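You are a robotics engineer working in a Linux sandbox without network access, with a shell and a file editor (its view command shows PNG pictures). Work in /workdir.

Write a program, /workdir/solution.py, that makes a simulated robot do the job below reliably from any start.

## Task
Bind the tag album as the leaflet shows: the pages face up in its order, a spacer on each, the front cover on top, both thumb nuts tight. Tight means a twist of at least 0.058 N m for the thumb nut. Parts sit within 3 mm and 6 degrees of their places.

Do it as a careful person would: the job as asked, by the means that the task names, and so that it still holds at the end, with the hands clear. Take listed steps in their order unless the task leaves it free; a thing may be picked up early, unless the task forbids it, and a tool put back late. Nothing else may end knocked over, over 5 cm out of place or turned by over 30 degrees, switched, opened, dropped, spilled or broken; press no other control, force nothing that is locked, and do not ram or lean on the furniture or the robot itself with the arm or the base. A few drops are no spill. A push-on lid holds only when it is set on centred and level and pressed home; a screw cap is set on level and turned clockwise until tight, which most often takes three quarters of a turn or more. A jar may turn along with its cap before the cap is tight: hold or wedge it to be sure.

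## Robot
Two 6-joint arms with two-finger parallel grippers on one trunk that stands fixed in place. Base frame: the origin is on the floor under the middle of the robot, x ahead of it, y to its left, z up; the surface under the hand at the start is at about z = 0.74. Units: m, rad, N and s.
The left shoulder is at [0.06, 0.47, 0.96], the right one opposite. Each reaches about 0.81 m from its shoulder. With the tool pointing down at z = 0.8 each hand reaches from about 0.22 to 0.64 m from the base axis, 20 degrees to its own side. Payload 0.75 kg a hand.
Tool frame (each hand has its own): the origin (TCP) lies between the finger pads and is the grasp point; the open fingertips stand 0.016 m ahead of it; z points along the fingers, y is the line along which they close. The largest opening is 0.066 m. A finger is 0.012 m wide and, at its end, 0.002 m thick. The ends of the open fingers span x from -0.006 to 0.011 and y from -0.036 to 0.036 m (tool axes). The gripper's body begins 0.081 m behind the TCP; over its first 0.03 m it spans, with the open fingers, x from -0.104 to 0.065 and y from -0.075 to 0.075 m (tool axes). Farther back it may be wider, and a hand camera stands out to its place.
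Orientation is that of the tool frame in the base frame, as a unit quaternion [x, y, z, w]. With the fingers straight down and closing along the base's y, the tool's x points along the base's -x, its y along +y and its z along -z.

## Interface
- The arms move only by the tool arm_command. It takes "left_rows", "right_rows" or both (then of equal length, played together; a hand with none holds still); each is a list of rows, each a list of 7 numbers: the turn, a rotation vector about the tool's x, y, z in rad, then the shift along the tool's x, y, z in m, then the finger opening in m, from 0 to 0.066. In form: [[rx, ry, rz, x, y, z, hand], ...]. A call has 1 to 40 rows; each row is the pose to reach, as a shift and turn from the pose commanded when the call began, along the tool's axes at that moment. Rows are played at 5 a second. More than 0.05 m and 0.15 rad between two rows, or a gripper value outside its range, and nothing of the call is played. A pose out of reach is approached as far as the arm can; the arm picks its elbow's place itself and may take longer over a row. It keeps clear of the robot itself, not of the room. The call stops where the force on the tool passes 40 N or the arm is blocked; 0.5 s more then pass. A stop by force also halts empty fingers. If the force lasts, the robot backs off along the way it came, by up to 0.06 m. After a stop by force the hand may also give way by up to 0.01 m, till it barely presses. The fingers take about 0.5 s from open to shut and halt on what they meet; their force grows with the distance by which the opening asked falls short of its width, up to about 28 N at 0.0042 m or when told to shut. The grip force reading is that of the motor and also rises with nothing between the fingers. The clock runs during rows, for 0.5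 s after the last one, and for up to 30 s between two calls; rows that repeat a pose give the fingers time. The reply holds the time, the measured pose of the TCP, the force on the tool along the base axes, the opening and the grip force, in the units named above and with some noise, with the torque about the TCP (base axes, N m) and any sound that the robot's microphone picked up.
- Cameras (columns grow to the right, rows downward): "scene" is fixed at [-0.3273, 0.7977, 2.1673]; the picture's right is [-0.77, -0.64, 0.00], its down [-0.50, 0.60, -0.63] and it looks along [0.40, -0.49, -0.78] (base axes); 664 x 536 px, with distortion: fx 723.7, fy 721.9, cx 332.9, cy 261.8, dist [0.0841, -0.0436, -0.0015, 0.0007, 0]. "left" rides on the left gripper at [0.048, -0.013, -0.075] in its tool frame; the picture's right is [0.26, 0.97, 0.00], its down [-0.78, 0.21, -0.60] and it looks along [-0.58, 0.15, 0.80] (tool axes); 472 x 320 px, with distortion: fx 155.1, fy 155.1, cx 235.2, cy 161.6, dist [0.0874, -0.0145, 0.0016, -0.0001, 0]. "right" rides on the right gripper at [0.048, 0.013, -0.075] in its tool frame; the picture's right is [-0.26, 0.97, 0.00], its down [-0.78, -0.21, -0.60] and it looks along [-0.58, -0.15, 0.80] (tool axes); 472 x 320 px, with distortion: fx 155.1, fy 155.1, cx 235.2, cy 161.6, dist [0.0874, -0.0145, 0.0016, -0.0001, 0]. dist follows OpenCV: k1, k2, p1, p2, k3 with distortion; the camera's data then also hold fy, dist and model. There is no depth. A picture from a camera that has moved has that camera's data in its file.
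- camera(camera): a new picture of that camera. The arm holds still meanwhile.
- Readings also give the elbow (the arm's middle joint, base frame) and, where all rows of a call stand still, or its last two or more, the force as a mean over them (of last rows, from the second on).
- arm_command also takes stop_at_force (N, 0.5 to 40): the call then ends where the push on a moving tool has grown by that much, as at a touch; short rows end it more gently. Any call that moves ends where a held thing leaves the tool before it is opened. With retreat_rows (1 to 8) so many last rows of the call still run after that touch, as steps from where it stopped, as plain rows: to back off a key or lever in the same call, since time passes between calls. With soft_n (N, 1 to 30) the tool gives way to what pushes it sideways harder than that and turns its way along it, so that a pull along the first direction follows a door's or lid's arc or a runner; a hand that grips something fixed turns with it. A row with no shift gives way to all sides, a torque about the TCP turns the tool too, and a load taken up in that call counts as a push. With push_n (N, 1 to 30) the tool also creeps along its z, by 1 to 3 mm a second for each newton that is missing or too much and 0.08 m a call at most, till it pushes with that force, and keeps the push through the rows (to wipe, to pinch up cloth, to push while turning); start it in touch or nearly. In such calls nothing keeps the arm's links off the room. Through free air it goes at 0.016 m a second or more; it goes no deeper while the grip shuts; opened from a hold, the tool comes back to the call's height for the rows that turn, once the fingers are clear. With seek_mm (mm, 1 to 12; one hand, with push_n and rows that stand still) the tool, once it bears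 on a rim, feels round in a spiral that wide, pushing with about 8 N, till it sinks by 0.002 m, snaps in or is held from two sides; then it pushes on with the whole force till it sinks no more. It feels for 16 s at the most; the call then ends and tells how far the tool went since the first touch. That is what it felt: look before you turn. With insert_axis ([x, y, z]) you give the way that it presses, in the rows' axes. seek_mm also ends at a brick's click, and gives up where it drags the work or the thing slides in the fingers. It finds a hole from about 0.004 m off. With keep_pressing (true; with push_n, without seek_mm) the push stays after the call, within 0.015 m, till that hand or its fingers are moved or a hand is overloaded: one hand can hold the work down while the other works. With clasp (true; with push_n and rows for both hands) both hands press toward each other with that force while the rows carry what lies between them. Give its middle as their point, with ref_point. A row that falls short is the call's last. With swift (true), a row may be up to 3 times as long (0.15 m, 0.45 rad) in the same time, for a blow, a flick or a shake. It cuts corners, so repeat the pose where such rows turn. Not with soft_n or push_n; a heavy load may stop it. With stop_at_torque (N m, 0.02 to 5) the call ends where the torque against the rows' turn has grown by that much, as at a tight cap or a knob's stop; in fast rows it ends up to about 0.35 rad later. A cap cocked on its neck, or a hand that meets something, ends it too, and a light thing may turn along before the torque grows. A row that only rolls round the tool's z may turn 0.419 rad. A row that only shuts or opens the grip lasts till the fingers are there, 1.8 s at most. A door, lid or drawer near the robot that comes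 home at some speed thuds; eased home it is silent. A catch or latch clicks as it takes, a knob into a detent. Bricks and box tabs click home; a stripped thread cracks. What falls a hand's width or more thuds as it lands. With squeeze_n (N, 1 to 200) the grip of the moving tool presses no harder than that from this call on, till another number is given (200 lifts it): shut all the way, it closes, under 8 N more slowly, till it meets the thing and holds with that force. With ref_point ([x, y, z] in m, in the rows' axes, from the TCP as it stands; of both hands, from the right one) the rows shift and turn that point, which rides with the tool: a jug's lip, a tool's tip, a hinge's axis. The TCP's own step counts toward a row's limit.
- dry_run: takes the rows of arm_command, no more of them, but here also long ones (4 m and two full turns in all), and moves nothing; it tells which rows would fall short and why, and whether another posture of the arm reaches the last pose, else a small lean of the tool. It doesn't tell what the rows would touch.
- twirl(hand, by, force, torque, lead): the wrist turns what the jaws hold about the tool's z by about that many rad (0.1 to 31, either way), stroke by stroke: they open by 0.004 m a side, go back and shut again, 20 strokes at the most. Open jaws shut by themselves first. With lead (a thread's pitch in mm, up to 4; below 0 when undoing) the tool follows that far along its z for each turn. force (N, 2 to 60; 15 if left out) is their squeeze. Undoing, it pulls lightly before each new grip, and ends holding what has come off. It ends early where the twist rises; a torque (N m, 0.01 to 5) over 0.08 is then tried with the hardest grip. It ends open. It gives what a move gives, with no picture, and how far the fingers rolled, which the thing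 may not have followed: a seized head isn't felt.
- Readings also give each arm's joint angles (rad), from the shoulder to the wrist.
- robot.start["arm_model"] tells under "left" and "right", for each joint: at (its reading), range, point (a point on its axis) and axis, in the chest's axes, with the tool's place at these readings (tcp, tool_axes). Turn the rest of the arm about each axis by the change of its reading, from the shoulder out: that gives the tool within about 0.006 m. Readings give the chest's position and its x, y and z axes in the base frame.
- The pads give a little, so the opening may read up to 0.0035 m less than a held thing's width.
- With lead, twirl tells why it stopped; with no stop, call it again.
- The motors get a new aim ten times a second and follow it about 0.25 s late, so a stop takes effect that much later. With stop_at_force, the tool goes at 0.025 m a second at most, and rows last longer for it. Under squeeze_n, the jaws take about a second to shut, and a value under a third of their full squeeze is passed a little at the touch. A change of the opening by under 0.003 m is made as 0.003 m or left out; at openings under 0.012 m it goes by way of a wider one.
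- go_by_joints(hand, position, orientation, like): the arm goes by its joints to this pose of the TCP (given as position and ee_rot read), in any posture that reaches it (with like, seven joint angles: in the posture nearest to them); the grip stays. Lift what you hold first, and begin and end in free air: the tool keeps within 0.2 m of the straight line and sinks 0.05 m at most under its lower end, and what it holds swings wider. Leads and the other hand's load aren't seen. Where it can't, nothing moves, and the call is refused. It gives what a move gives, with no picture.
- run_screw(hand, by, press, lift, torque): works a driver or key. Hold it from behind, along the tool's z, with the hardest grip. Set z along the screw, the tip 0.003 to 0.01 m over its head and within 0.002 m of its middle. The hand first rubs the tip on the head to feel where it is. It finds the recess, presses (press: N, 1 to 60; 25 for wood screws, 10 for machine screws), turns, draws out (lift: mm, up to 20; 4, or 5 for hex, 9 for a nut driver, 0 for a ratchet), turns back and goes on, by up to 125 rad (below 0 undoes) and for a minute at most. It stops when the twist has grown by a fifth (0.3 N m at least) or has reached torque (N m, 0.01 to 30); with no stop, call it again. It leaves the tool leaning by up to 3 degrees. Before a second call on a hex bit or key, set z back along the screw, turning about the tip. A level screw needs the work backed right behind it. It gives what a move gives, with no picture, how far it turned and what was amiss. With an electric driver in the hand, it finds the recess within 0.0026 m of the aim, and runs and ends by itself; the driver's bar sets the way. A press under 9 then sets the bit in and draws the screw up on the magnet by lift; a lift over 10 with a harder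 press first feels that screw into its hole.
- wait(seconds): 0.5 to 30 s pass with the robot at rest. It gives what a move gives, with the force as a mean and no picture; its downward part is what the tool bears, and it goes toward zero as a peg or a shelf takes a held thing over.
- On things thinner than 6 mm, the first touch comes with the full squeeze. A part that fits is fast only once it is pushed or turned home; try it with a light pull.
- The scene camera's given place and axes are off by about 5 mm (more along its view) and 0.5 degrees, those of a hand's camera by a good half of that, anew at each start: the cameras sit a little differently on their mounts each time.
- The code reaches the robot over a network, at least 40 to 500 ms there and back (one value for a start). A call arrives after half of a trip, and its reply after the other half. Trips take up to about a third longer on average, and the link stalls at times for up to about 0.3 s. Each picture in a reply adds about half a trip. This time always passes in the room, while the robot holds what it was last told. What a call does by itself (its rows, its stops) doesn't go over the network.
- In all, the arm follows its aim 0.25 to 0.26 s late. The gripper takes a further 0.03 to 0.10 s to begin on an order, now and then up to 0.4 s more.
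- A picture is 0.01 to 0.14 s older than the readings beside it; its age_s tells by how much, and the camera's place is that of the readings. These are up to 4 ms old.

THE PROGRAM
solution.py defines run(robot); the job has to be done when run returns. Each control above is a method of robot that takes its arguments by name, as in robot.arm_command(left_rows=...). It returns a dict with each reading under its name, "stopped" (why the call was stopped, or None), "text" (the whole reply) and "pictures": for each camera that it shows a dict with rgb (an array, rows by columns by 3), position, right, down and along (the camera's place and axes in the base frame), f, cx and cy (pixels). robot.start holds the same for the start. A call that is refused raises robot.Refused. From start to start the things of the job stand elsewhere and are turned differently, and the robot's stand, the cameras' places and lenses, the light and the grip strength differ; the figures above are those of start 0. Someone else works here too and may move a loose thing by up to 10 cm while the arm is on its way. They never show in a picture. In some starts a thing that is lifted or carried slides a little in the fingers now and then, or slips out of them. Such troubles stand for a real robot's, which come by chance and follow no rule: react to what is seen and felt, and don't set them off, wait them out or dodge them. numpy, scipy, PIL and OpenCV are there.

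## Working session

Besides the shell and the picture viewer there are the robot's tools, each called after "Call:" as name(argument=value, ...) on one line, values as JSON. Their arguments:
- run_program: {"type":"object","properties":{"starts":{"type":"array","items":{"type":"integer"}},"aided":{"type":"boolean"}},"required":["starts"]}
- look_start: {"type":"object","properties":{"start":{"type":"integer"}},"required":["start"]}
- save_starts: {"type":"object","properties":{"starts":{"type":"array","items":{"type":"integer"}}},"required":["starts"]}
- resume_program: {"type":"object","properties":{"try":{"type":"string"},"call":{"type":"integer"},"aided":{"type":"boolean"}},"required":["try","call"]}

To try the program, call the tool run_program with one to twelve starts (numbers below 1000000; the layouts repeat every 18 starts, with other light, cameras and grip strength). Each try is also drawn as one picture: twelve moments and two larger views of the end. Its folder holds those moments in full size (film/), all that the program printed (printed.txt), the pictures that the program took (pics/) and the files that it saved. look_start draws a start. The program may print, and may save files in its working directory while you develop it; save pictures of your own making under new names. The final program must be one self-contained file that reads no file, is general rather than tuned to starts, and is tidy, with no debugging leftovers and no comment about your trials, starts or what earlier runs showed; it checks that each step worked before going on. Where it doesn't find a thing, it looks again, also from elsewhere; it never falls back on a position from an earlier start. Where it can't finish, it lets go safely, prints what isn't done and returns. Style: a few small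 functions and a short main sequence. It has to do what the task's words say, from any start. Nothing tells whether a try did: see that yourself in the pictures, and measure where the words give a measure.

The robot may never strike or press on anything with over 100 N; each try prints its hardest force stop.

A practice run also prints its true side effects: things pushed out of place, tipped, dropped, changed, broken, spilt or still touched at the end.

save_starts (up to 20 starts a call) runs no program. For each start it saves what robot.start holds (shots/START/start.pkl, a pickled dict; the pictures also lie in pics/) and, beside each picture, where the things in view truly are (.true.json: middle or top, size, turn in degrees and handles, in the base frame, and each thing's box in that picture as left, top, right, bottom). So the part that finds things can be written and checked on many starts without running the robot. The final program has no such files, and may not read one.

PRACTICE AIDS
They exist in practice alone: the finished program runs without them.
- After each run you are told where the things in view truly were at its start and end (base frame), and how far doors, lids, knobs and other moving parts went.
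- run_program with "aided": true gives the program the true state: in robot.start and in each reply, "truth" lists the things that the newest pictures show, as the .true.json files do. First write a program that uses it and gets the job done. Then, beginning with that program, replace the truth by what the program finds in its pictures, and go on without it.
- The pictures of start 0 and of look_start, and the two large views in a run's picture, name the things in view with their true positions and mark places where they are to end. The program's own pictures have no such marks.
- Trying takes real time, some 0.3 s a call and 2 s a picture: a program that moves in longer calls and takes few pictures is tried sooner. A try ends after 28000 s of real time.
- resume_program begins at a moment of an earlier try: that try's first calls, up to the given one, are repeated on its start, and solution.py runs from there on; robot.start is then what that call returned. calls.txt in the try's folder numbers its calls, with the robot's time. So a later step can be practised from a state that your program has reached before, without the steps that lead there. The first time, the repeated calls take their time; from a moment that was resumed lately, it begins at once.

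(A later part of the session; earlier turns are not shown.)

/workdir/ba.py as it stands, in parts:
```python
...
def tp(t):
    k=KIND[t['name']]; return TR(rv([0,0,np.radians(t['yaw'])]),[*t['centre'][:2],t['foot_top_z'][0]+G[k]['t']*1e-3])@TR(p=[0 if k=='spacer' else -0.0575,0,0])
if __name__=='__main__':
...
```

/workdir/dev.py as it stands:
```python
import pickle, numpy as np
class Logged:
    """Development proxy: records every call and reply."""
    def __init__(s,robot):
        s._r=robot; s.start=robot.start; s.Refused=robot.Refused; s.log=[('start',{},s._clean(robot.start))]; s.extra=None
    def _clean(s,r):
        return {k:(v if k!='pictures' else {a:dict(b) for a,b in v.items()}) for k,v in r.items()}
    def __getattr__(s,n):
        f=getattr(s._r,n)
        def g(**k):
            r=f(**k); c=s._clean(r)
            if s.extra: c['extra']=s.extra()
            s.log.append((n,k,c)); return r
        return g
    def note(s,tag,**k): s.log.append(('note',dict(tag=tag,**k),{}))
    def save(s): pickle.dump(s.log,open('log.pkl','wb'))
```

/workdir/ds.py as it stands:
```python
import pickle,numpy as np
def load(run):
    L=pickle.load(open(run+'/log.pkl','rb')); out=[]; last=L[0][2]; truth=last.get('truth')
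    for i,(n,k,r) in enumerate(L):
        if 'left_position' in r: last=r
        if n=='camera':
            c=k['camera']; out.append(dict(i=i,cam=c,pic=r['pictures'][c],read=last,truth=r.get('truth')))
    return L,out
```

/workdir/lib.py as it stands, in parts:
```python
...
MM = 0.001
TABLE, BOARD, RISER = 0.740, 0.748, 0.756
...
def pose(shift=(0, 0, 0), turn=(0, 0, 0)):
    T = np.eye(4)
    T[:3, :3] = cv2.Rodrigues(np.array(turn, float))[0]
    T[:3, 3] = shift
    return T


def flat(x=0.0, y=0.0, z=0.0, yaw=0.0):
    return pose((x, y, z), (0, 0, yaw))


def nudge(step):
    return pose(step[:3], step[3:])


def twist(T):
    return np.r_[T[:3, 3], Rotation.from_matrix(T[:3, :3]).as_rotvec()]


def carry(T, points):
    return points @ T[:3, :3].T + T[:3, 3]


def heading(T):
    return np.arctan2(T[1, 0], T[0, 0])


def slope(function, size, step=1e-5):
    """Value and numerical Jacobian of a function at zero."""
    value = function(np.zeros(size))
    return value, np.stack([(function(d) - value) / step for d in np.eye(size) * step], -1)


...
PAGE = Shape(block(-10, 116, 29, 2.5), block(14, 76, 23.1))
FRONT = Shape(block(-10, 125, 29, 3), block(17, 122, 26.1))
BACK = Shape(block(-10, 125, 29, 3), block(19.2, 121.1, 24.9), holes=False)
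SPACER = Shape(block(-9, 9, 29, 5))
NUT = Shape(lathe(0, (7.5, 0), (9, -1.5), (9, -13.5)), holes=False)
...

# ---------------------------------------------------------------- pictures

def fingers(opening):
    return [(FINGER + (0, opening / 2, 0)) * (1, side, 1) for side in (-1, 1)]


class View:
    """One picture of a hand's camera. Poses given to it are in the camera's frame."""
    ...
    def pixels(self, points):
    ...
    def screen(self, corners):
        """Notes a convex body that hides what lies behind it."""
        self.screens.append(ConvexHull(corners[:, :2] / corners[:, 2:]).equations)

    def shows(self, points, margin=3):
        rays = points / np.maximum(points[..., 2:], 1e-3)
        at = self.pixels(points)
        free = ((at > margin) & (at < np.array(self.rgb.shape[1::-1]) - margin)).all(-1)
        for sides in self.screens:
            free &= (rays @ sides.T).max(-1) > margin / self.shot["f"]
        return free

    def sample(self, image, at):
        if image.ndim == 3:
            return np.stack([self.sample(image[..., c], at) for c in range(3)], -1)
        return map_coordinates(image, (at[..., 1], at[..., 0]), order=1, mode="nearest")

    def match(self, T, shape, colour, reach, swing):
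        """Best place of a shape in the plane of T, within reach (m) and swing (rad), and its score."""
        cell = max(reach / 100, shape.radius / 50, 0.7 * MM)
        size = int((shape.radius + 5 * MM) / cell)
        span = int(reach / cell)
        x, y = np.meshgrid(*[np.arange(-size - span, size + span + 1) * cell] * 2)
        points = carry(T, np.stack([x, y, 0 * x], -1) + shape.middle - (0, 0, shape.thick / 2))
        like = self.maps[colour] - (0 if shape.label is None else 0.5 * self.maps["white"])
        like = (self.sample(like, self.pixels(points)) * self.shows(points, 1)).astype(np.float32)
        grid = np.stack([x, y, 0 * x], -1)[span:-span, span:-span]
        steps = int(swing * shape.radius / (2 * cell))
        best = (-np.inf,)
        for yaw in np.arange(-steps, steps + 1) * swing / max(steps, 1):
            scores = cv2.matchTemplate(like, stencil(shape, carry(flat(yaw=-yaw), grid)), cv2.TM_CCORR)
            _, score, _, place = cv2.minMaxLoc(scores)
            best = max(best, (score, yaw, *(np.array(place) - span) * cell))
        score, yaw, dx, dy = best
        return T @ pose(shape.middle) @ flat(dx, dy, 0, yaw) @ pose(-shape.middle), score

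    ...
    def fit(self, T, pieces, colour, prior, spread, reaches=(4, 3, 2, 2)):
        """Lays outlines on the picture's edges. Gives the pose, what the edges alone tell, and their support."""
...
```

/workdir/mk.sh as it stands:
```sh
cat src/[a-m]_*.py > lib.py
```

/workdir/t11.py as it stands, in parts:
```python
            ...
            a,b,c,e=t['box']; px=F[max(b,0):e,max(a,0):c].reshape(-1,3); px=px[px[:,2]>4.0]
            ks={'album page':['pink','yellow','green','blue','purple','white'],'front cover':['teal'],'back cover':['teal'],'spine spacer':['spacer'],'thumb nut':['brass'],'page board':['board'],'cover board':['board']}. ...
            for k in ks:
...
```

```bash
cd /workdir; cat > src/d_arm.py <<'E'


# ---------------------------------------------------------------- the arms

JOINTS = [0, 1, 3, 4, 5, 6]
DROOP = np.array([0, -12, 4, 0, -4, 0]) * 1e-3
FRICTION = np.array([2.5, 17, 8.5, 3, 3.5, 3.5]) * 1e-3
DOWN = np.diag([-1.0, 1, -1, 1])
OPEN = 0.066
# errors of an arm: joint zeros, sag under its weight, local remainder, camera mount
ERRORS = np.r_[0.02, 0.02, 0.02, 0.04, 0.04, 0.05, 0.04, 0.04, 0.05, [0.0012] * 3, [0.005] * 3, [0.003] * 3, [0.005] * 3]
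LOCAL = slice(9, 15)


class Arm:
    """Joint readings on one side, true poses on the other, and the errors that lie between them."""

    def __init__(self, robot, side, errors):
        self.robot, self.side, self.errors = robot, side, errors
        start, model = robot.start, robot.start["arm_model"][side]
        self.rest, self.limits, self.axes, self.points = (np.array(model[key])[JOINTS]
                                                          for key in ("at", "range", "axis", "point"))
        self.points += start["chest position"]
        self.axes /= norm(self.axes, axis=1)[:, None]
        self.tool = pose(np.add(model["tcp"], start["chest position"]),
                         Rotation.from_matrix(np.transpose(model["tool_axes"])).as_rotvec())
        self.lead, self.friction, self.grip = DROOP.copy(), FRICTION.copy(), OPEN
        self.read(start)
        shot = start["pictures"][side]
        lens = pose(shot["position"], Rotation.from_matrix(np.c_[shot["right"], shot["down"], shot["along"]]).as_rotvec())
        self.lens = inv(self.forward(self.q)) @ lens

    def forward(self, q):
        T = np.eye(4)
        for axis, point, angle in zip(self.axes, self.points, q - self.rest):
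            joint = pose(turn=axis * angle)
            joint[:3, 3] = point - joint[:3, :3] @ point
            T = T @ joint
        return T @ self.tool

    def hand(self, q=None, errors=None):
        """True pose of the tool."""
        q, e = self.q if q is None else q, self.errors if errors is None else errors
        upper, fore, tool = np.sin(np.cumsum(q[[1, 2, 4]]) + (0.2, 0, 0)) * (0.3, 0.3, 0.2)
        bend = e[:6].copy()
        bend[[1, 2, 4]] += e[6:9] * (upper + 0.6 * fore + 0.25 * tool - 0.35, fore + 0.4 * tool - 0.25, tool)
        T = self.forward(q + bend)
        return pose(T[:3, 3] + e[9:12], e[12:15]) @ pose(-T[:3, 3]) @ T

    def mount(self, errors=None):
        e = self.errors if errors is None else errors
        return pose(e[15:18]) @ self.lens @ pose(turn=e[18:21])

    def solve(self, goal, q, chain=None):
        chain, q = chain or self.hand, np.array(q, float)
        for _ in range(25):
            miss, J = slope(lambda d: twist(inv(goal) @ chain(q + d)), 6)
            step = np.linalg.solve(J.T @ J + 1e-7 * np.eye(6), J.T @ miss)
            q -= step / max(1, 2 * np.abs(step).max())
            if np.abs(miss).max() < 1e-3:
                break
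        return q

    def read(self, reply):
        get = lambda key: reply[f"{self.side}_{key}"]
        told = pose(get("position"), Rotation.from_quat(get("ee_rot")).as_rotvec())
        self.q = self.solve(told, np.array(get("joint angles"))[JOINTS], self.forward)
        self.width, self.reply = get("width"), reply
E
cat > src/e_world.py <<'E'


# ---------------------------------------------------------------- what is known of the room

class Thing:
    def __init__(self, name, shape, colour):
        self.name, self.shape, self.colour = name, shape, colour
        self.pose = self.slot = None


class World:
    """A Kalman filter over both arms' errors and the poses of the things."""

    def __init__(self, robot, things):
        self.robot, self.things, size = robot, things, len(ERRORS)
        self.spread = np.diag(np.r_[ERRORS, ERRORS, np.zeros(6 * len(things))] ** 2)
        self.arms = [Arm(robot, side, np.zeros(size)) for side in ("left", "right")]
        for i, arm in enumerate(self.arms):
            arm.slot, arm.seen_from = np.arange(size) + i * size, arm.q
        for i, thing in enumerate(things):
            thing.slot = np.arange(6) + 2 * size + 6 * i

    def place(self, thing, T, doubt):
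        thing.pose = T
        self.spread[thing.slot] = self.spread[:, thing.slot] = 0
        self.spread[thing.slot, thing.slot] = np.square(doubt)

    def view(self, arm, shot=None):
        view = View(shot or self.robot.camera(camera=arm.side)["pictures"][arm.side])
        keep, local = np.exp(-0.03 - norm(arm.q - arm.seen_from) / 0.8), arm.slot[LOCAL]
        arm.errors[LOCAL] *= keep
        self.spread[local] *= keep
        self.spread[:, local] *= keep
        self.spread[local, local] += (1 - keep ** 2) * ERRORS[LOCAL] ** 2
        arm.seen_from = arm.q
        for finger in fingers(arm.width):
            view.screen(carry(inv(arm.mount()), np.r_[finger[:4], finger[:4] + 2.2 * (finger[4:] - finger[:4])]))
        return view

    def absorb(self, view, slots, predict, start, pieces, colour, needed, **options):
        """Fits outlines near their predicted pose and, given enough support, learns from the fit."""
        prior = predict(np.zeros(len(slots)))
        H = slope(lambda d: twist(inv(prior) @ predict(d)), len(slots))[1]
        spread = H @ self.spread[np.ix_(slots, slots)] @ H.T + 1e-10 * np.eye(6)
        found = view.fit(start, pieces, colour, prior, spread, **options)
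        self.last = (found, prior, spread)
        if found is None or found[3] < needed:
            return False
        T, known, pull, _ = found
        link, damp = self.spread[:, slots] @ H.T, inv(np.eye(6) + known @ spread)
        change = link @ damp @ (pull + known @ twist(inv(prior) @ T))
        self.spread -= link @ damp @ known @ link.T
        self.spread = (self.spread + self.spread.T) / 2
        for arm in self.arms:
            arm.errors += change[arm.slot]
        for thing in self.things:
            if thing.pose is not None:
                thing.pose = thing.pose @ nudge(change[thing.slot])
        return True

    def see_fingers(self, arm, view):
        view.screens = []
        return self.absorb(view, arm.slot, lambda d: inv(arm.mount(arm.errors + d)), inv(arm.mount()),
                           [(finger, 1) for finger in fingers(arm.width)], "black", 0.4, reaches=(12, 8, 4, 2, 2))

    def seen(self, arm, thing):
        """The thing's pose before the arm's camera, as a function of changes in the arm's errors and its pose."""
        def predict(d):
            errors = arm.errors + d[:-6]
            return inv(arm.hand(errors=errors) @ arm.mount(errors)) @ thing.pose @ nudge(d[-6:])
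        return np.r_[arm.slot, thing.slot], predict
E
sh mk.sh; cat > dbg.py <<'E'
import cv2,numpy as np
def draw(view,scale=4,box=None,gamma=0.75,last=None):
    im=cv2.resize((255*(view.rgb/255)**gamma).astype(np.uint8),None,fx=scale,fy=scale,interpolation=cv2.INTER_CUBIC)
    for l in (last or [view.last]):
        m,p,good=l[:3]
        for a,b,g in zip(m,p,good):
            cv2.circle(im,tuple(((b+.5)*scale*8).astype(int)),8,(0,0,255) if g else (255,0,0),-1,cv2.LINE_AA,3)
    if box is None:
        c=np.concatenate([l[1] for l in (last or [view.last])]); c=(c.min(0)+c.max(0))/2; box=(c[0],c[1],150,120)
    x,y,w,h=box; return cv2.getRectSubPix(im,(int(w*scale),int(h*scale)),(x*scale,y*scale))
def sheet(ims,cols,out='v/a.png'):
    ims=list(ims)
    while len(ims)%cols: ims.append(ims[0]*0)
    cv2.imwrite(out,np.vstack([np.hstack(ims[i:i+cols]) for i in range(0,len(ims),cols)])[...,::-1])
E
cat > t16.py <<'E'
import lib,sys,pickle,time
from lib import *
from ds import load
from dbg import *
np.set_printoptions(precision=1,suppress=True,linewidth=200)
L,D=load(sys.argv[1]); V=len(sys.argv)>2
class R: start=L[0][2]
TT=[t for t in L[0][2]['truth'] if 'board' not in t['name']]; things=[]
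pg=sorted([t for t in TT if t['name']=='album page'],key=lambda t:(t['centre'][1]>0,t['centre'][0]))
for t in TT:
    n=t['name']
    sh,col={'album page':(PAGE,None),'front cover':(FRONT,'teal'),'back cover':(BACK,'teal'),'spine spacer':(SPACER,'brown'),'thumb nut':(NUT,'brass')}[n]
    if col is None: col=['yellow','blue','green','purple','pink'][pg.index(t)]
    th=Thing(col,sh,col); th.true=flat(*t['centre'][:2],t['foot_top_z'][0]+sh.thick,np.radians(t['yaw']))@pose((-0.0575*(sh.label is not None),0,0)); things.append(th)
W=World(R,things); A=dict(zip(('left','right'),W.arms))
for h,a in A.items(): print(W.see_fingers(a,W.view(a,R.start['pictures'][h])),a.errors[15:]*1e3)
out=[];ims=[];cols={}
for d in D:
    a=A[d['cam']]; a.read(d['read']); v=W.view(a,d['pic'])
    cam=lambda:a.hand()@a.mount()
    for th in sorted(things,key=lambda t:norm(t.true[:3,3]-a.hand()[:3,3])-0.1*(t.shape is PAGE)):
        T=inv(cam())@(th.true if th.pose is None else th.pose)
        c=carry(T,th.shape.body)
        if c[:,2].min()<0.03 or norm(c.mean(0))>0.3 or v.shows(carry(T,th.shape.middle+(th.shape.body-th.shape.middle)*np.linspace(0,1,5)[:,None,None])).mean()<0.5: continue
        T0,score=v.match(T,th.shape,th.colour,0.025 if th.pose is None else 0.008,0.15*(th.shape is not NUT))
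        if score<0.35: 
            if V: print('  low',d['i'],th.name,round(score,2))
            continue
        new=th.pose is None
        if new: w=cam()@T0; W.place(th,flat(*w[:2,3],th.true[2,3],heading(w)),[.03,.03,.0003,.002,.002,.2])
        before=th.pose.copy(); c0=cam()
        ok=W.absorb(v,*W.seen(a,th),T0,th.shape.pieces,th.colour,0.5); f,prior,S=W.last
        if not ok:
            if V: print('  bad',d['i'],th.name,round(score,2),f and round(f[3],2))
            if f: ims.append(draw(v,3))
            if new: th.pose=None
            continue
        e=twist(inv(prior)@f[0]); out.append((d['i'],th.shape,new,score,f[3],norm(c.mean(0)),*e*1e3))
        P=carry(f[0],np.array([(0,0,0),(0,8e-3,0),(0,-8e-3,0)] if th.shape is not NUT else [(0.005,0,0)])); cols.setdefault(th.colour,[]).append(v.sample(v.maps[th.colour],v.pixels(P)).mean())
        if V and (np.abs(e[:3]).max()>0.002 or f[3]<0.65) and not new: print(d['i'],th.name,round(score,2),round(f[3],2),round(norm(c.mean(0)),2),e*1e3,np.sqrt(np.diag(S))*1e3)
for sh,n in((PAGE,'page'),(FRONT,'front'),(BACK,'back'),(SPACER,'spacer'),(NUT,'nut')):
    o=np.array([x[3:] for x in out if x[1] is sh and not x[2]])
    if len(o): print(n,len(o),'score',np.percentile(o[:,0],[0,50])*100,'sup',np.percentile(o[:,1],[0,50])*100,'innov mean',o[:,3:].mean(0),'sd',o[:,3:].std(0))
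print({k:round(float(np.median(v)),2) for k,v in cols.items()})
for a in W.arms: print(a.side,a.errors*1e3)
for th in things:
    if th.pose is not None: print(th.name,twist(inv(th.true)@th.pose)*1e3,end='; ')
if ims: sheet(ims[:16],4)
E
time python3 t16.py runs/006_start0 v
```

```text
True [-1.  -0.   2.4  1.3  0.2 -3.5]
True [-3.6  2.4  2.1  0.4  1.  -0.5]
22 purple 0.43 0.7 0.23 [ 2.6 10.4 -0.8  3.6  2.  -3.4] [3.3 2.6 1.4 6.6 6.3 8.3]
  bad 22 brown 0.5 0.38
25 pink 0.91 0.98 0.25 [ 6.9 -1.9  1.6 -2.7  2.  -2.8] [1.9 1.8 2.2 6.9 7.3 8.8]
25 purple 0.46 0.61 0.23 [ 3.1 -0.9 -0.8  2.4 -5.3  5.1] [0.7 0.7 0.9 5.7 6.2 5. ]
  low 25 brown 0.31
25 brown 0.48 0.95 0.22 [  5.4  -1.   10.8 -25.8 -31.3 -16. ] [0.6 0.8 1.3 4.8 6.  9.8]
28 purple 0.86 0.98 0.23 [ 6.7  6.3 -0.5 13.2 -9.8 -3.5] [1.9 2.1 1.6 8.6 8.3 6.5]
28 green 0.54 0.9 0.25 [ -3.7   2.6  -4.2  17.2  -0.2 -16.1] [0.5 0.4 0.9 4.6 5.5 3.5]
28 brown 0.57 0.68 0.29 [-0.1  0.3 -2.1  0.9 11.2 -0.6] [0.3 0.4 0.8 3.5 5.2 7.1]
31 brown 0.75 0.84 0.22 [ -3.6  -6.2  -1.7 -11.1   6.1   7.5] [1.3 1.5 1.3 5.7 6.  8.2]
  low 31 brown 0.04
  low 34 teal 0.09
  low 34 brown 0.07
37 brown 0.62 0.78 0.26 [-1.9 -6.4 -1.9 -6.8  0.2  7.8] [1.8 2.  1.8 7.  7.  8.3]
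  low 37 brown 0.02
40 pink 0.66 0.52 0.27 [-0.  -0.1  1.4  5.  -1.6  0.9] [0.3 0.3 0.5 3.3 3.6 3.2]
40 brown 0.62 0.75 0.25 [-0.   0.3 -2.1  2.7  7.3  1. ] [0.2 0.3 0.5 2.7 3.4 3.9]
  bad 40 brown 0.41 0.19
46 purple 0.86 0.97 0.16 [ 5.4 -0.  -1.3 -0.9  1.3 -0.1] [1.2 1.2 1.1 5.1 5.  4.7]
46 pink 0.45 0.62 0.2 [ 0.1  0.1 -0.3 -2.6  0.6 -1.2] [0.3 0.2 0.6 4.7 3.9 3.3]
  low 46 brown 0.06
46 brown 0.59 0.88 0.27 [ 0.1  0.2 -2.1  6.1  3.9  0.5] [0.3 0.3 0.5 3.  3.1 3.9]
  bad 49 brown 0.57 0.39
  low 49 brown 0.07
52 pink 0.78 0.98 0.16 [-5.2 -0.3 -2.3 -0.8  2.6 -0.3] [1.4 1.3 1.3 5.5 5.5 5.4]
  low 52 brown 0.05
52 brown 0.48 0.64 0.26 [ 0.2  0.2  1.6 -7.  -4.8  0.8] [0.3 0.4 0.7 5.2 4.1 6.2]
  low 55 brown 0.07
58 brown 0.87 0.88 0.15 [-2.  -3.3  0.6 -3.   1.4 -0.2] [1.4 1.3 1.2 5.6 5.7 6.1]
  low 58 brown 0.02
  low 61 brown 0.01
  low 64 teal 0.13
  low 67 teal 0.14
70 pink 0.54 0.93 0.19 [-2.7 -1.7 -2.6  3.1 -3.4 -6.3] [1.5 1.8 1.8 6.3 6.5 5.8]
  low 70 brown 0.1
122 yellow 0.71 0.97 0.22 [-4.7  2.7  1.  -3.3  3.9 -1.3] [3.5 3.2 1.2 6.5 5.8 4.8]
  low 125 brass 0.28
page 46 score [37.4 81.2] sup [51.7 96.8] innov mean [ 0.3  0.3 -0.2  1.  -0.5 -1.4] sd [2.1 1.9 1.  4.1 2.5 3.4]
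front 7 score [63.1 72.8] sup [72.  79.4] innov mean [-0.2  0.1  0.4  0.3  0.8  3.8] sd [0.3 0.3 0.4 2.1 3.9 5.3]
spacer 48 score [47.6 73.8] sup [63.9 92. ] innov mean [-0.  -0.4 -0.  -0.9 -0.2  0.9] sd [1.1 1.4 1.8 4.7 5.2 4.2]
nut 9 score [54.  67.3] sup [ 80.4 100. ] innov mean [ -0.   -0.2  -0.5   1.    0.7 -23.3] sd [ 0.2  0.2  0.3  0.8  0.3 33.4]
{'green': 0.96, 'brown': 0.89, 'purple': 0.96, 'pink': 0.96, 'yellow': 0.99, 'blue': 0.95, 'teal': 0.98, 'brass': 0.3}
left [-49.7  -6.7  15.  -86.6 -25.  -67.6  21.  -24.3 -18.9   2.8  -1.6   1.5   2.3   3.2   2.5  -0.7   0.    2.5  -1.4  -0.9  -4.4]
right [  4.3   1.9  -2.8 -30.7 -12.3 -43.8   0.4 -26.8 -14.5  -0.5  -0.3   0.8   5.2  -0.6   1.3  -3.5   2.8   2.2  -2.2  -2.4  -0.9]
teal [  1.1   6.4   0.    0.1   0.1 -19.4]; pink [-40.4   8.9  -0.1  -3.4  -0.4 113.2]; brown [-28.3  27.9  -1.    1.4   1.1  99.4]; yellow [ 2.5  3.6  0.3  0.2 -2.1 -7.1]; brown [-37.6  28.    1.    1.4   0.6  93.7]; green [-28.2   6.8  -0.    1.3   0.4 116.6]; blue [ 3.   4.1  0.3  3.3 -2.4 -6.8]; brown [ 1.4  4.   0.1  0.   0.6 -6.6]; purple [-39.7   6.4   0.1  -4.5  -3.  117.3]; brown [ 2.2  4.7  0.   0.8  0.3 -6.3]; teal [  3.6   4.4   0.1   0.4   6.  -11.8]; brass [  -2.7   -5.2   -0.4   -0.     0.2 -106. ]; brass [  -3.1   -5.5   -0.5   -0.1    0.  -151. ]; 
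real	0m6.772s
user	0m6.749s
sys	0m0.181s
```

```bash
cd /workdir; python3 - <<'E'
s=open('src/e_world.py').read()
a=s.index('        prior = predict(np.zeros'); b=s.index('        self.spread = (self.spread + self.spread.T)')
s=s[:a]+'''        def linear(change):
            T = predict(change)
            H = slope(lambda d: twist(inv(T) @ predict(change + d)), len(slots))[1]
            return T, H, H @ self.spread[np.ix_(slots, slots)] @ H.T + 1e-10 * np.eye(6)

        change = np.zeros(len(self.spread))
        prior, H, spread = linear(change[slots])
        found = view.fit(start, pieces, colour, prior, spread, **options)
        self.last = (found, prior, spread)
        if found is None or found[3] < needed:
            return False
        T, known, pull, _ = found
        for _ in range(3):
            guess, H, spread = linear(change[slots])
            link, damp = self.spread[:, slots] @ H.T, inv(np.eye(6) + known @ spread)
            change = link @ damp @ (pull + known @ (twist(inv(guess) @ T) + H @ change[slots]))
        self.spread -= link @ damp @ known @ link.T
'''+s[b:]
open('src/e_world.py','w').write(s)
s=open('t16.py').read()
s=s.replace("        if V and (np.abs","        if V and d['i']<int(sys.argv[2]): print('>',d['i'],th.name,new,round(score,2),round(f[3],2),e*1e3,a.errors[:6]*1e3); ims.append(draw(v,3))\n        if 0 and (np.abs")
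open('t16.py','w').write(s)
E
sh mk.sh; python3 t16.py runs/006_start0 23 | head -30
```

```text
True [-1.  -0.   2.4  1.3  0.2 -3.5]
True [-3.6  2.4  2.1  0.4  1.  -0.5]
> 7 green True 0.66 0.97 [ -2.7  -3.2  -5.9 -51.7 -17.8  21.6] [  2.3  -4.8  -3.7 -54.4  -6.9   6.8]
> 7 brown True 0.8 0.94 [-0.   0.1  2.1 -4.1 -8.6 -0.1] [  3.1  -1.7  -2.  -63.   -7.2   7.4]
> 7 brown True 0.7 0.97 [-0.   2.   0.3  1.9 -0.4 -6.6] [  3.2  -1.7  -1.9 -61.6  -5.9   6.9]
> 10 green False 0.89 0.98 [-0.5 -0.1  0.3 -3.5  2.1  0.1] [  4.8  -1.7  -2.  -63.8  -9.3   3.1]
> 10 purple True 0.65 0.96 [ 0.   2.6 -0.4 -3.9 -0.5 -6.8] [  5.5  -1.5  -1.7 -67.3 -11.2   6. ]
> 10 brown False 0.83 0.97 [-0.2 -0.3  0.6 -1.6 -2.3 -0.4] [  7.3  -0.5  -1.2 -70.1 -11.5   8.8]
> 10 brown False 0.73 0.92 [-0.1  0.1 -0.1 -0.4  0.2  1. ] [  8.3  -0.8  -0.8 -70.3 -12.    9.5]
> 13 green False 0.89 0.98 [ 0.  -0.2  0.  -0.5  1.5  0.1] [  8.5  -1.1  -1.  -69.8 -12.6   9.1]
> 13 brown False 0.84 0.97 [ 0.  -0.2  0.5 -1.5 -1.7 -0.6] [  8.8  -0.2  -0.8 -71.9 -13.2   9.3]
> 16 green False 0.9 0.97 [ 0.1 -0.1 -0.  -0.4  0.6  0.3] [  8.4  -0.4  -0.9 -71.8 -13.6   9.4]
> 16 brown False 0.83 0.95 [-0.  -0.2  0.5 -0.9 -1.5 -1.1] [  8.6   0.3  -0.7 -73.4 -13.8   9.1]
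> 19 green False 0.9 0.98 [-0.2  0.1  0.1  0.6  1.1  0.2] [  8.5   0.2  -0.7 -72.6 -13.9   9.6]
> 19 brown False 0.83 0.95 [ 0.  -0.   0.2 -0.5 -0.6 -0. ] [  8.6   0.5  -0.7 -73.3 -14.1  10. ]
> 19 brown False 0.71 0.95 [-0.  -0.1  0.1  0.5 -0.1 -0.8] [  8.6   0.6  -0.7 -73.  -13.9   9.5]
> 22 purple False 0.76 0.98 [10.8  6.8  0.6 -7.3 -0.  -1.6] [ -0.2   6.3  -7.3 -76.5 -23.7 -90.9]
> 22 pink True 0.87 0.93 [ 0.6 -0.   0.2 -0.9  0.8  1.1] [ -0.5   6.9  -7.9 -76.1 -24.1 -91.9]
> 22 brown False 0.64 0.71 [-1.2 -1.3 -1.   3.1  4.1 -1.4] [ 16.2   4.4  -6.4 -69.  -22.  -96.3]
  low 25 brown 0.3
  low 46 brown 0.33
  low 125 brass 0.28
page 47 score [37.6 82.1] sup [72.7 97.4] innov mean [ 0.2  0.1 -0.1  0.  -1.  -0.5] sd [1.7 1.1 0.7 3.9 2.4 1.8]
front 7 score [63.2 72.9] sup [73.2 78.3] innov mean [-0.2  0.1  0.4  0.6  0.7  3.8] sd [0.3 0.3 0.4 2.  4.3 5.3]
back 2 score [58.  58.5] sup [63.3 67.7] innov mean [ 0.7  0.1 -0.1 -0.6  0.7 -0.5] sd [0.7 0.  0.2 0.1 1.8 0.1]
spacer 57 score [39.9 71.2] sup [67.6 93.2] innov mean [-0.  -0.  -0.   0.   0.2  0.1] sd [0.2 0.3 0.4 1.2 1.4 1.3]
nut 9 score [54.4 67.3] sup [ 84.8 100. ] innov mean [-0.  -0.2 -0.5  1.1  0.7 -7.8] sd [ 0.2  0.2  0.3  0.8  0.3 37.7]
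{'green': 0.96, 'brown': 0.88, 'purple': 0.97, 'pink': 0.97, 'teal': 0.98, 'yellow': 0.99, 'blue': 0.95, 'brass': 0.28}
left [  11.8    7.3  -10.7  -70.7  -15.5 -110.   -15.4  -18.9    7.     0.7   -0.8   -0.4    5.9   -1.5    3.1   -0.8   -0.     2.5   -1.2   -0.1   -3.9]
right [  5.2   2.2  -3.8 -30.1 -12.3 -43.8  -2.7 -28.4 -13.   -0.5  -0.2   0.7   5.9   0.2   1.4  -3.5   2.8   2.3  -2.7  -2.5  -0.9]
```

View /workdir/v/a.png

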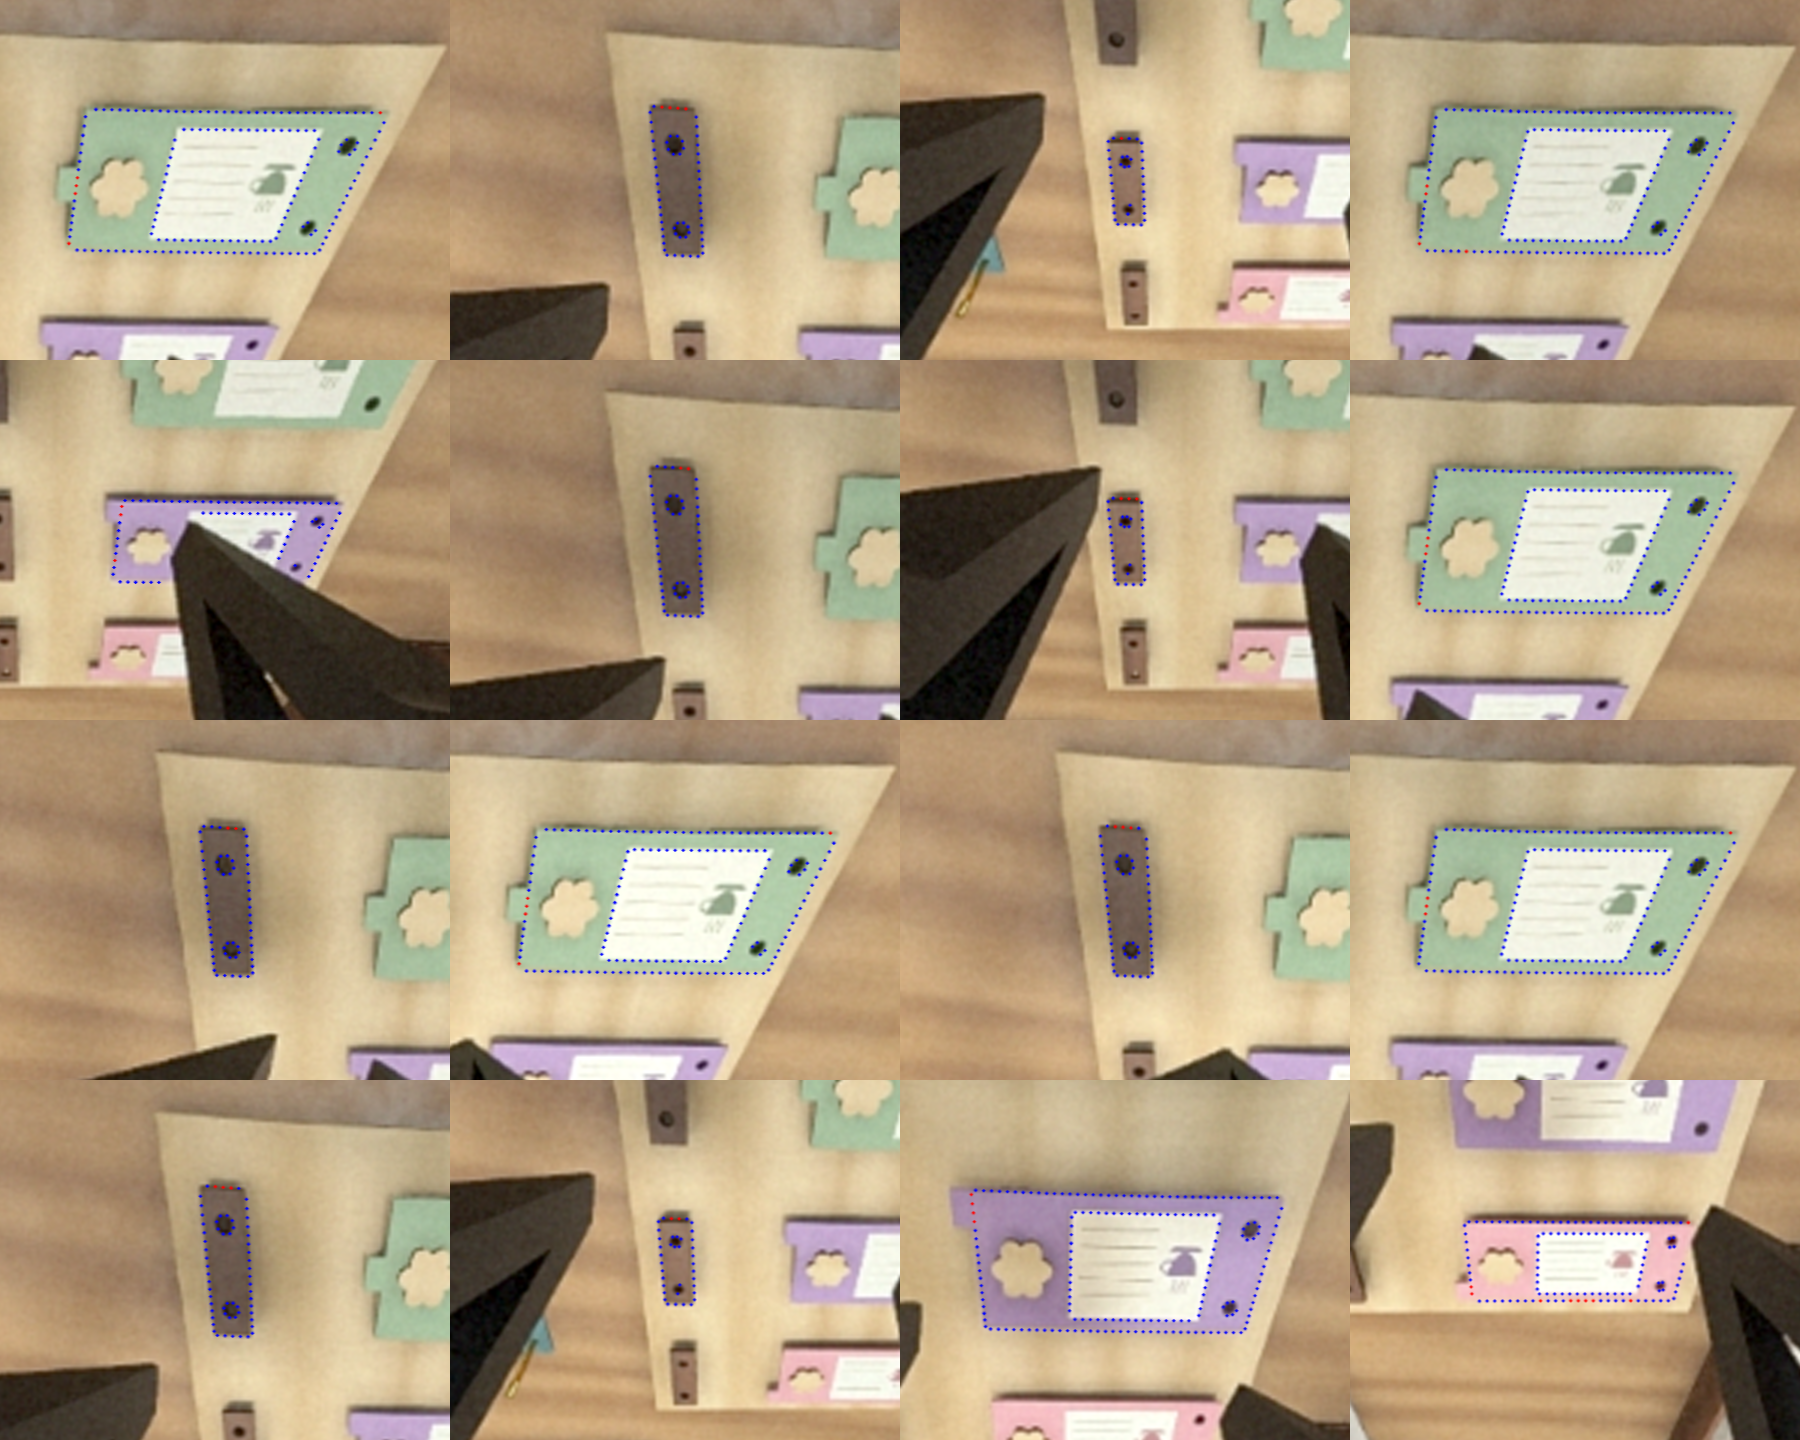

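```bash
cd /workdir; cat >> src/d_arm.py <<'E'

    def plan(self, goal):
        """Joint readings for a true pose, or None if it is out of comfortable reach."""
        wrist = carry(goal, np.array([0, 0, -0.2])) - self.points[1]
        if norm(wrist) > 0.61:
            return None
        bearing = np.arctan2(wrist[1], wrist[0]) * self.axes[0, 2]
        seed = np.array([bearing, 0.5, 1.5, 0, 1.1, 0])
        seed[5] = -heading(inv(self.hand(seed)) @ goal)
        q = self.solve(goal, seed)
        q[5] = (q[5] + np.pi) % (2 * np.pi) - np.pi
        inside = (q > self.limits[:, 0] + 0.1).all() and (q < self.limits[:, 1] - 0.1).all()
        return q if inside and q[2] > 0.55 and q[4] > 0.25 and norm(twist(inv(goal) @ self.hand(q))) < 1e-3 else None

    def command(self, rows, **options):
        reply = self.robot.arm_command(**{self.side + "_rows": [[*map(float, row), self.grip] for row in rows]}, **options)
        self.read(reply)
        return reply["stopped"]

    def drive(self, path, **options):
        """Follows joint readings. Each aim leads its joint by the friction that the joint has to overcome."""
        start, last, lead, way = self.q, self.q, self.lead, np.zeros(6)
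        band = self.friction * (1, 0.4 + 0.85 * np.sin(path[-1][1] + 0.2), 1, 1, 1, 1)
        aims = [last + lead]
        for q in path:
            moving = np.abs(q - last) > 4e-4
            way, last = np.where(moving, np.sign(q - last), way), np.where(moving, q, last)
            lead = np.where(moving, DROOP + way * band, lead)
            step = twist(inv(self.forward(aims[-1])) @ self.forward(last + lead))
            aims += list(np.linspace(aims[-1], last + lead, 2 + int(max(norm(step[:3]) / 0.045, norm(step[3:]) / 0.14)))[1:])
        aims += aims[-1:] * 2
        for first in range(0, len(aims) - 1, 20):
            base = inv(self.forward(aims[first]))
            stopped = self.command([np.roll(twist(base @ self.forward(aim)), 3) for aim in aims[first + 1:first + 21]], **options)
            if stopped:
                self.lead = DROOP.copy()
                return stopped
        turned = (way * (self.lead - DROOP) < 0) & (np.abs(last - start) < 0.1)
        self.friction = np.clip(self.friction + 0.25 * turned * way * (last - self.q), FRICTION * 0.4, FRICTION * 1.8)
        moved = way * (self.q - start) > 1e-3
        self.lead = np.where(moved, lead, np.clip(aims[-1] - self.q, DROOP - band, DROOP + band))
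        return None

    def move(self, goal, pivot=(0, 0, 0), pace=0.025, **options):
        """Takes the tool to a true pose; the pivot, a point in the tool's frame, goes in a straight line."""
        here, end = self.hand(), self.plan(goal)
        if end is None:
            raise Trouble(f"the {self.side} hand cannot reach {goal[:3, 3].round(3)}")
        pivot = np.array(pivot, float)
        a, b = carry(here, pivot), carry(goal, pivot)
        path = []
        for s in np.linspace(0, 1, 2 + int(max(norm(b - a) / pace, np.abs(end - self.q).max() / 0.12)))[1:]:
            q = self.q + s * (end - self.q)
            T = self.hand(q)
            path.append(self.solve(pose(a + s * (b - a) - carry(T, pivot)) @ T, q))
        return self.drive(path, **options)

    def settle(self, goal, within=MM, tries=4, **options):
        """Moves, and corrects what the soft joints leave undone."""
        for _ in range(tries):
            self.move(goal, **options)
            miss = twist(inv(goal) @ self.hand())
            if norm(miss[:2]) < within and abs(miss[2]) < 1.5 * within and norm(miss[3:]) < 20 * within:
                return True
        return False

    def fingers_to(self, opening, squeeze=12):
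        self.grip = opening
        self.command(np.zeros((3, 6)), squeeze_n=squeeze)
E
python3 - <<'E'
s=open('src/d_arm.py').read()
s=s.replace('class Arm:','''class Trouble(Exception):
    """A step that cannot be done."""


class Arm:''')
open('src/d_arm.py','w').write(s)
E
cat >> src/e_world.py <<'E'

    def before(self, arm):
        """Turns poses in the room into poses before the arm's camera."""
        return inv(arm.hand() @ arm.mount())

    def see(self, arm, view, thing, reach=0.012, swing=0.12):
        """Looks for a thing close to where it is thought to be."""
        T = self.before(arm) @ thing.pose
        if not in_sight(view, T, thing.shape):
            return False
        T, score = view.match(T, thing.shape, thing.colour, reach, swing)
        self.score = score
        return score > 0.35 and self.absorb(view, *self.seen(arm, thing), T, thing.shape.pieces, thing.colour, 0.55)

    def search(self, arm, view, thing, level, doubt):
        """Looks for a thing anywhere in a picture, lying at about the given level."""
        before, shape = self.before(arm), thing.shape
        x, y = carry(arm.hand(), np.array([0, 0, 0.1]))[:2]
        hidden = len(view.screens)
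        for other in self.things:
            if other is not thing and other.pose is not None and in_sight(view, before @ other.pose, other.shape, 0):
                view.screen(carry(before @ other.pose, other.shape.body))
        T, score = view.match(before @ flat(min(x, 0.45), y, level + shape.thick) @ pose(-shape.middle),
                              shape, thing.colour, 0.22, np.pi)
        del view.screens[hidden:]
        if score > 0.45:
            found = inv(before) @ T
            self.place(thing, flat(*found[:3, 3], heading(found)), doubt)
            if self.see(arm, view, thing):
                return True
            thing.pose = None
        return False


def in_sight(view, T, shape, share=0.55):
    points = carry(T, shape.middle + (shape.body - shape.middle) * np.linspace(0.2, 1, 5)[:, None, None])
    return points[..., 2].min() > 0.03 and points[..., 2].mean() < 0.33 and view.shows(points).mean() > share
E
sed -i 's/steps = int(swing \* shape.radius \/ (2 \* cell))/steps = 0 if shape is NUT else int(swing * shape.radius \/ (2 * cell))/' src/c_view.py
cat > src/f_survey.py <<'E'


# ---------------------------------------------------------------- finding the parts

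ORDER = ["pink", "yellow", "green", "blue", "purple"]
LYING = [0.03, 0.03, 0.0003, 0.002, 0.002, 0.2]
LOOKOUTS = [(0.36, 0.24, 0.92, 0), (0.47, 0.28, 0.90, 0), (0.45, 0.33, 0.90, -1.57), (0.48, 0.20, 0.89, -1.57),
            (0.42, 0.16, 0.90, 1.2), (0.41, 0.07, 0.90, 0)]


def over(arm, x, y, z, yaw):
    """A pose with the fingers down, given for the left arm and mirrored for the right."""
    side = np.sign(arm.points[0, 1])
    return flat(x, y * side, z, yaw * side) @ DOWN


def park(arm):
    rise(arm, 0.87)
    arm.move(over(arm, 0.36, 0.34, 0.93, 0), pace=0.04)


def rise(arm, height):
    here = arm.hand()
    if here[2, 3] < height - 0.005:
        arm.move(pose((0, 0, height - here[2, 3])) @ here)


def survey(world):
    """Pictures from several places teach the arms' errors; a second pass over them then finds all parts."""
    sights = []
    for arm in world.arms:
        park(arm)
    for arm in world.arms:
        for lookout in LOOKOUTS:
            arm.settle(over(arm, *lookout), 0.004, 2, pace=0.04)
            sights.append((arm, arm.reply, world.robot.camera(camera=arm.side)["pictures"][arm.side]))
        park(arm)
    learn(world, sights)


def learn(world, sights):
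    now = [arm.reply for arm in world.arms]
    for wanted in ([thing for thing in world.things if thing.shape is PAGE], world.things):
        world.forget()
        for arm, reply, shot in sights:
            arm.read(reply)
            world.see_fingers(arm, world.view(arm, shot))
            view = world.view(arm, shot)
            for thing in wanted:
                if thing.pose is not None:
                    world.see(arm, view, thing, 0.03, 0.2)
            missed = set()
            for thing in wanted:
                if thing.pose is None and (thing.shape, thing.colour) not in missed:
                    if not world.search(arm, view, thing, {NUT: BOARD, BACK: TABLE}.get(thing.shape, RISER), LYING):
                        missed.add((thing.shape, thing.colour))
    for arm, reply in zip(world.arms, now):
        arm.read(reply)


def parts():
    return ([Thing(colour + " page", PAGE, colour) for colour in ORDER]
            + [Thing("front cover", FRONT, "teal"), Thing("back cover", BACK, "teal")]
            + [Thing("spacer", SPACER, "brown") for _ in ORDER] + [Thing("thumb nut", NUT, "brass") for _ in range(2)])
E
python3 - <<'E'
s=open('/workdir/src/e_world.py').read()
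s=s.replace("        self.spread = np.diag(np.r_[ERRORS, ERRORS, np.zeros(6 * len(things))] ** 2)\n","")
s=s.replace("""6 * i

    def place""","""6 * i
        self.forget()

    def forget(self):
        self.spread = np.diag(np.r_[ERRORS, ERRORS, np.zeros(6 * len(self.things))] ** 2)
        for thing in self.things:
            thing.pose = None

    def place""")
open('/workdir/src/e_world.py','w').write(s)
E
sh mk.sh; cat > solution.py <<'E'
import sys
sys.path.insert(0,'/workdir')
from dev import Logged
from lib import *
import lib
def run(robot):
    robot=Logged(robot)
    try:
        W=World(robot,parts()); lib.learn=lambda *a:None; survey(W)
    finally: robot.save()
E
```

```text
(no output)
```

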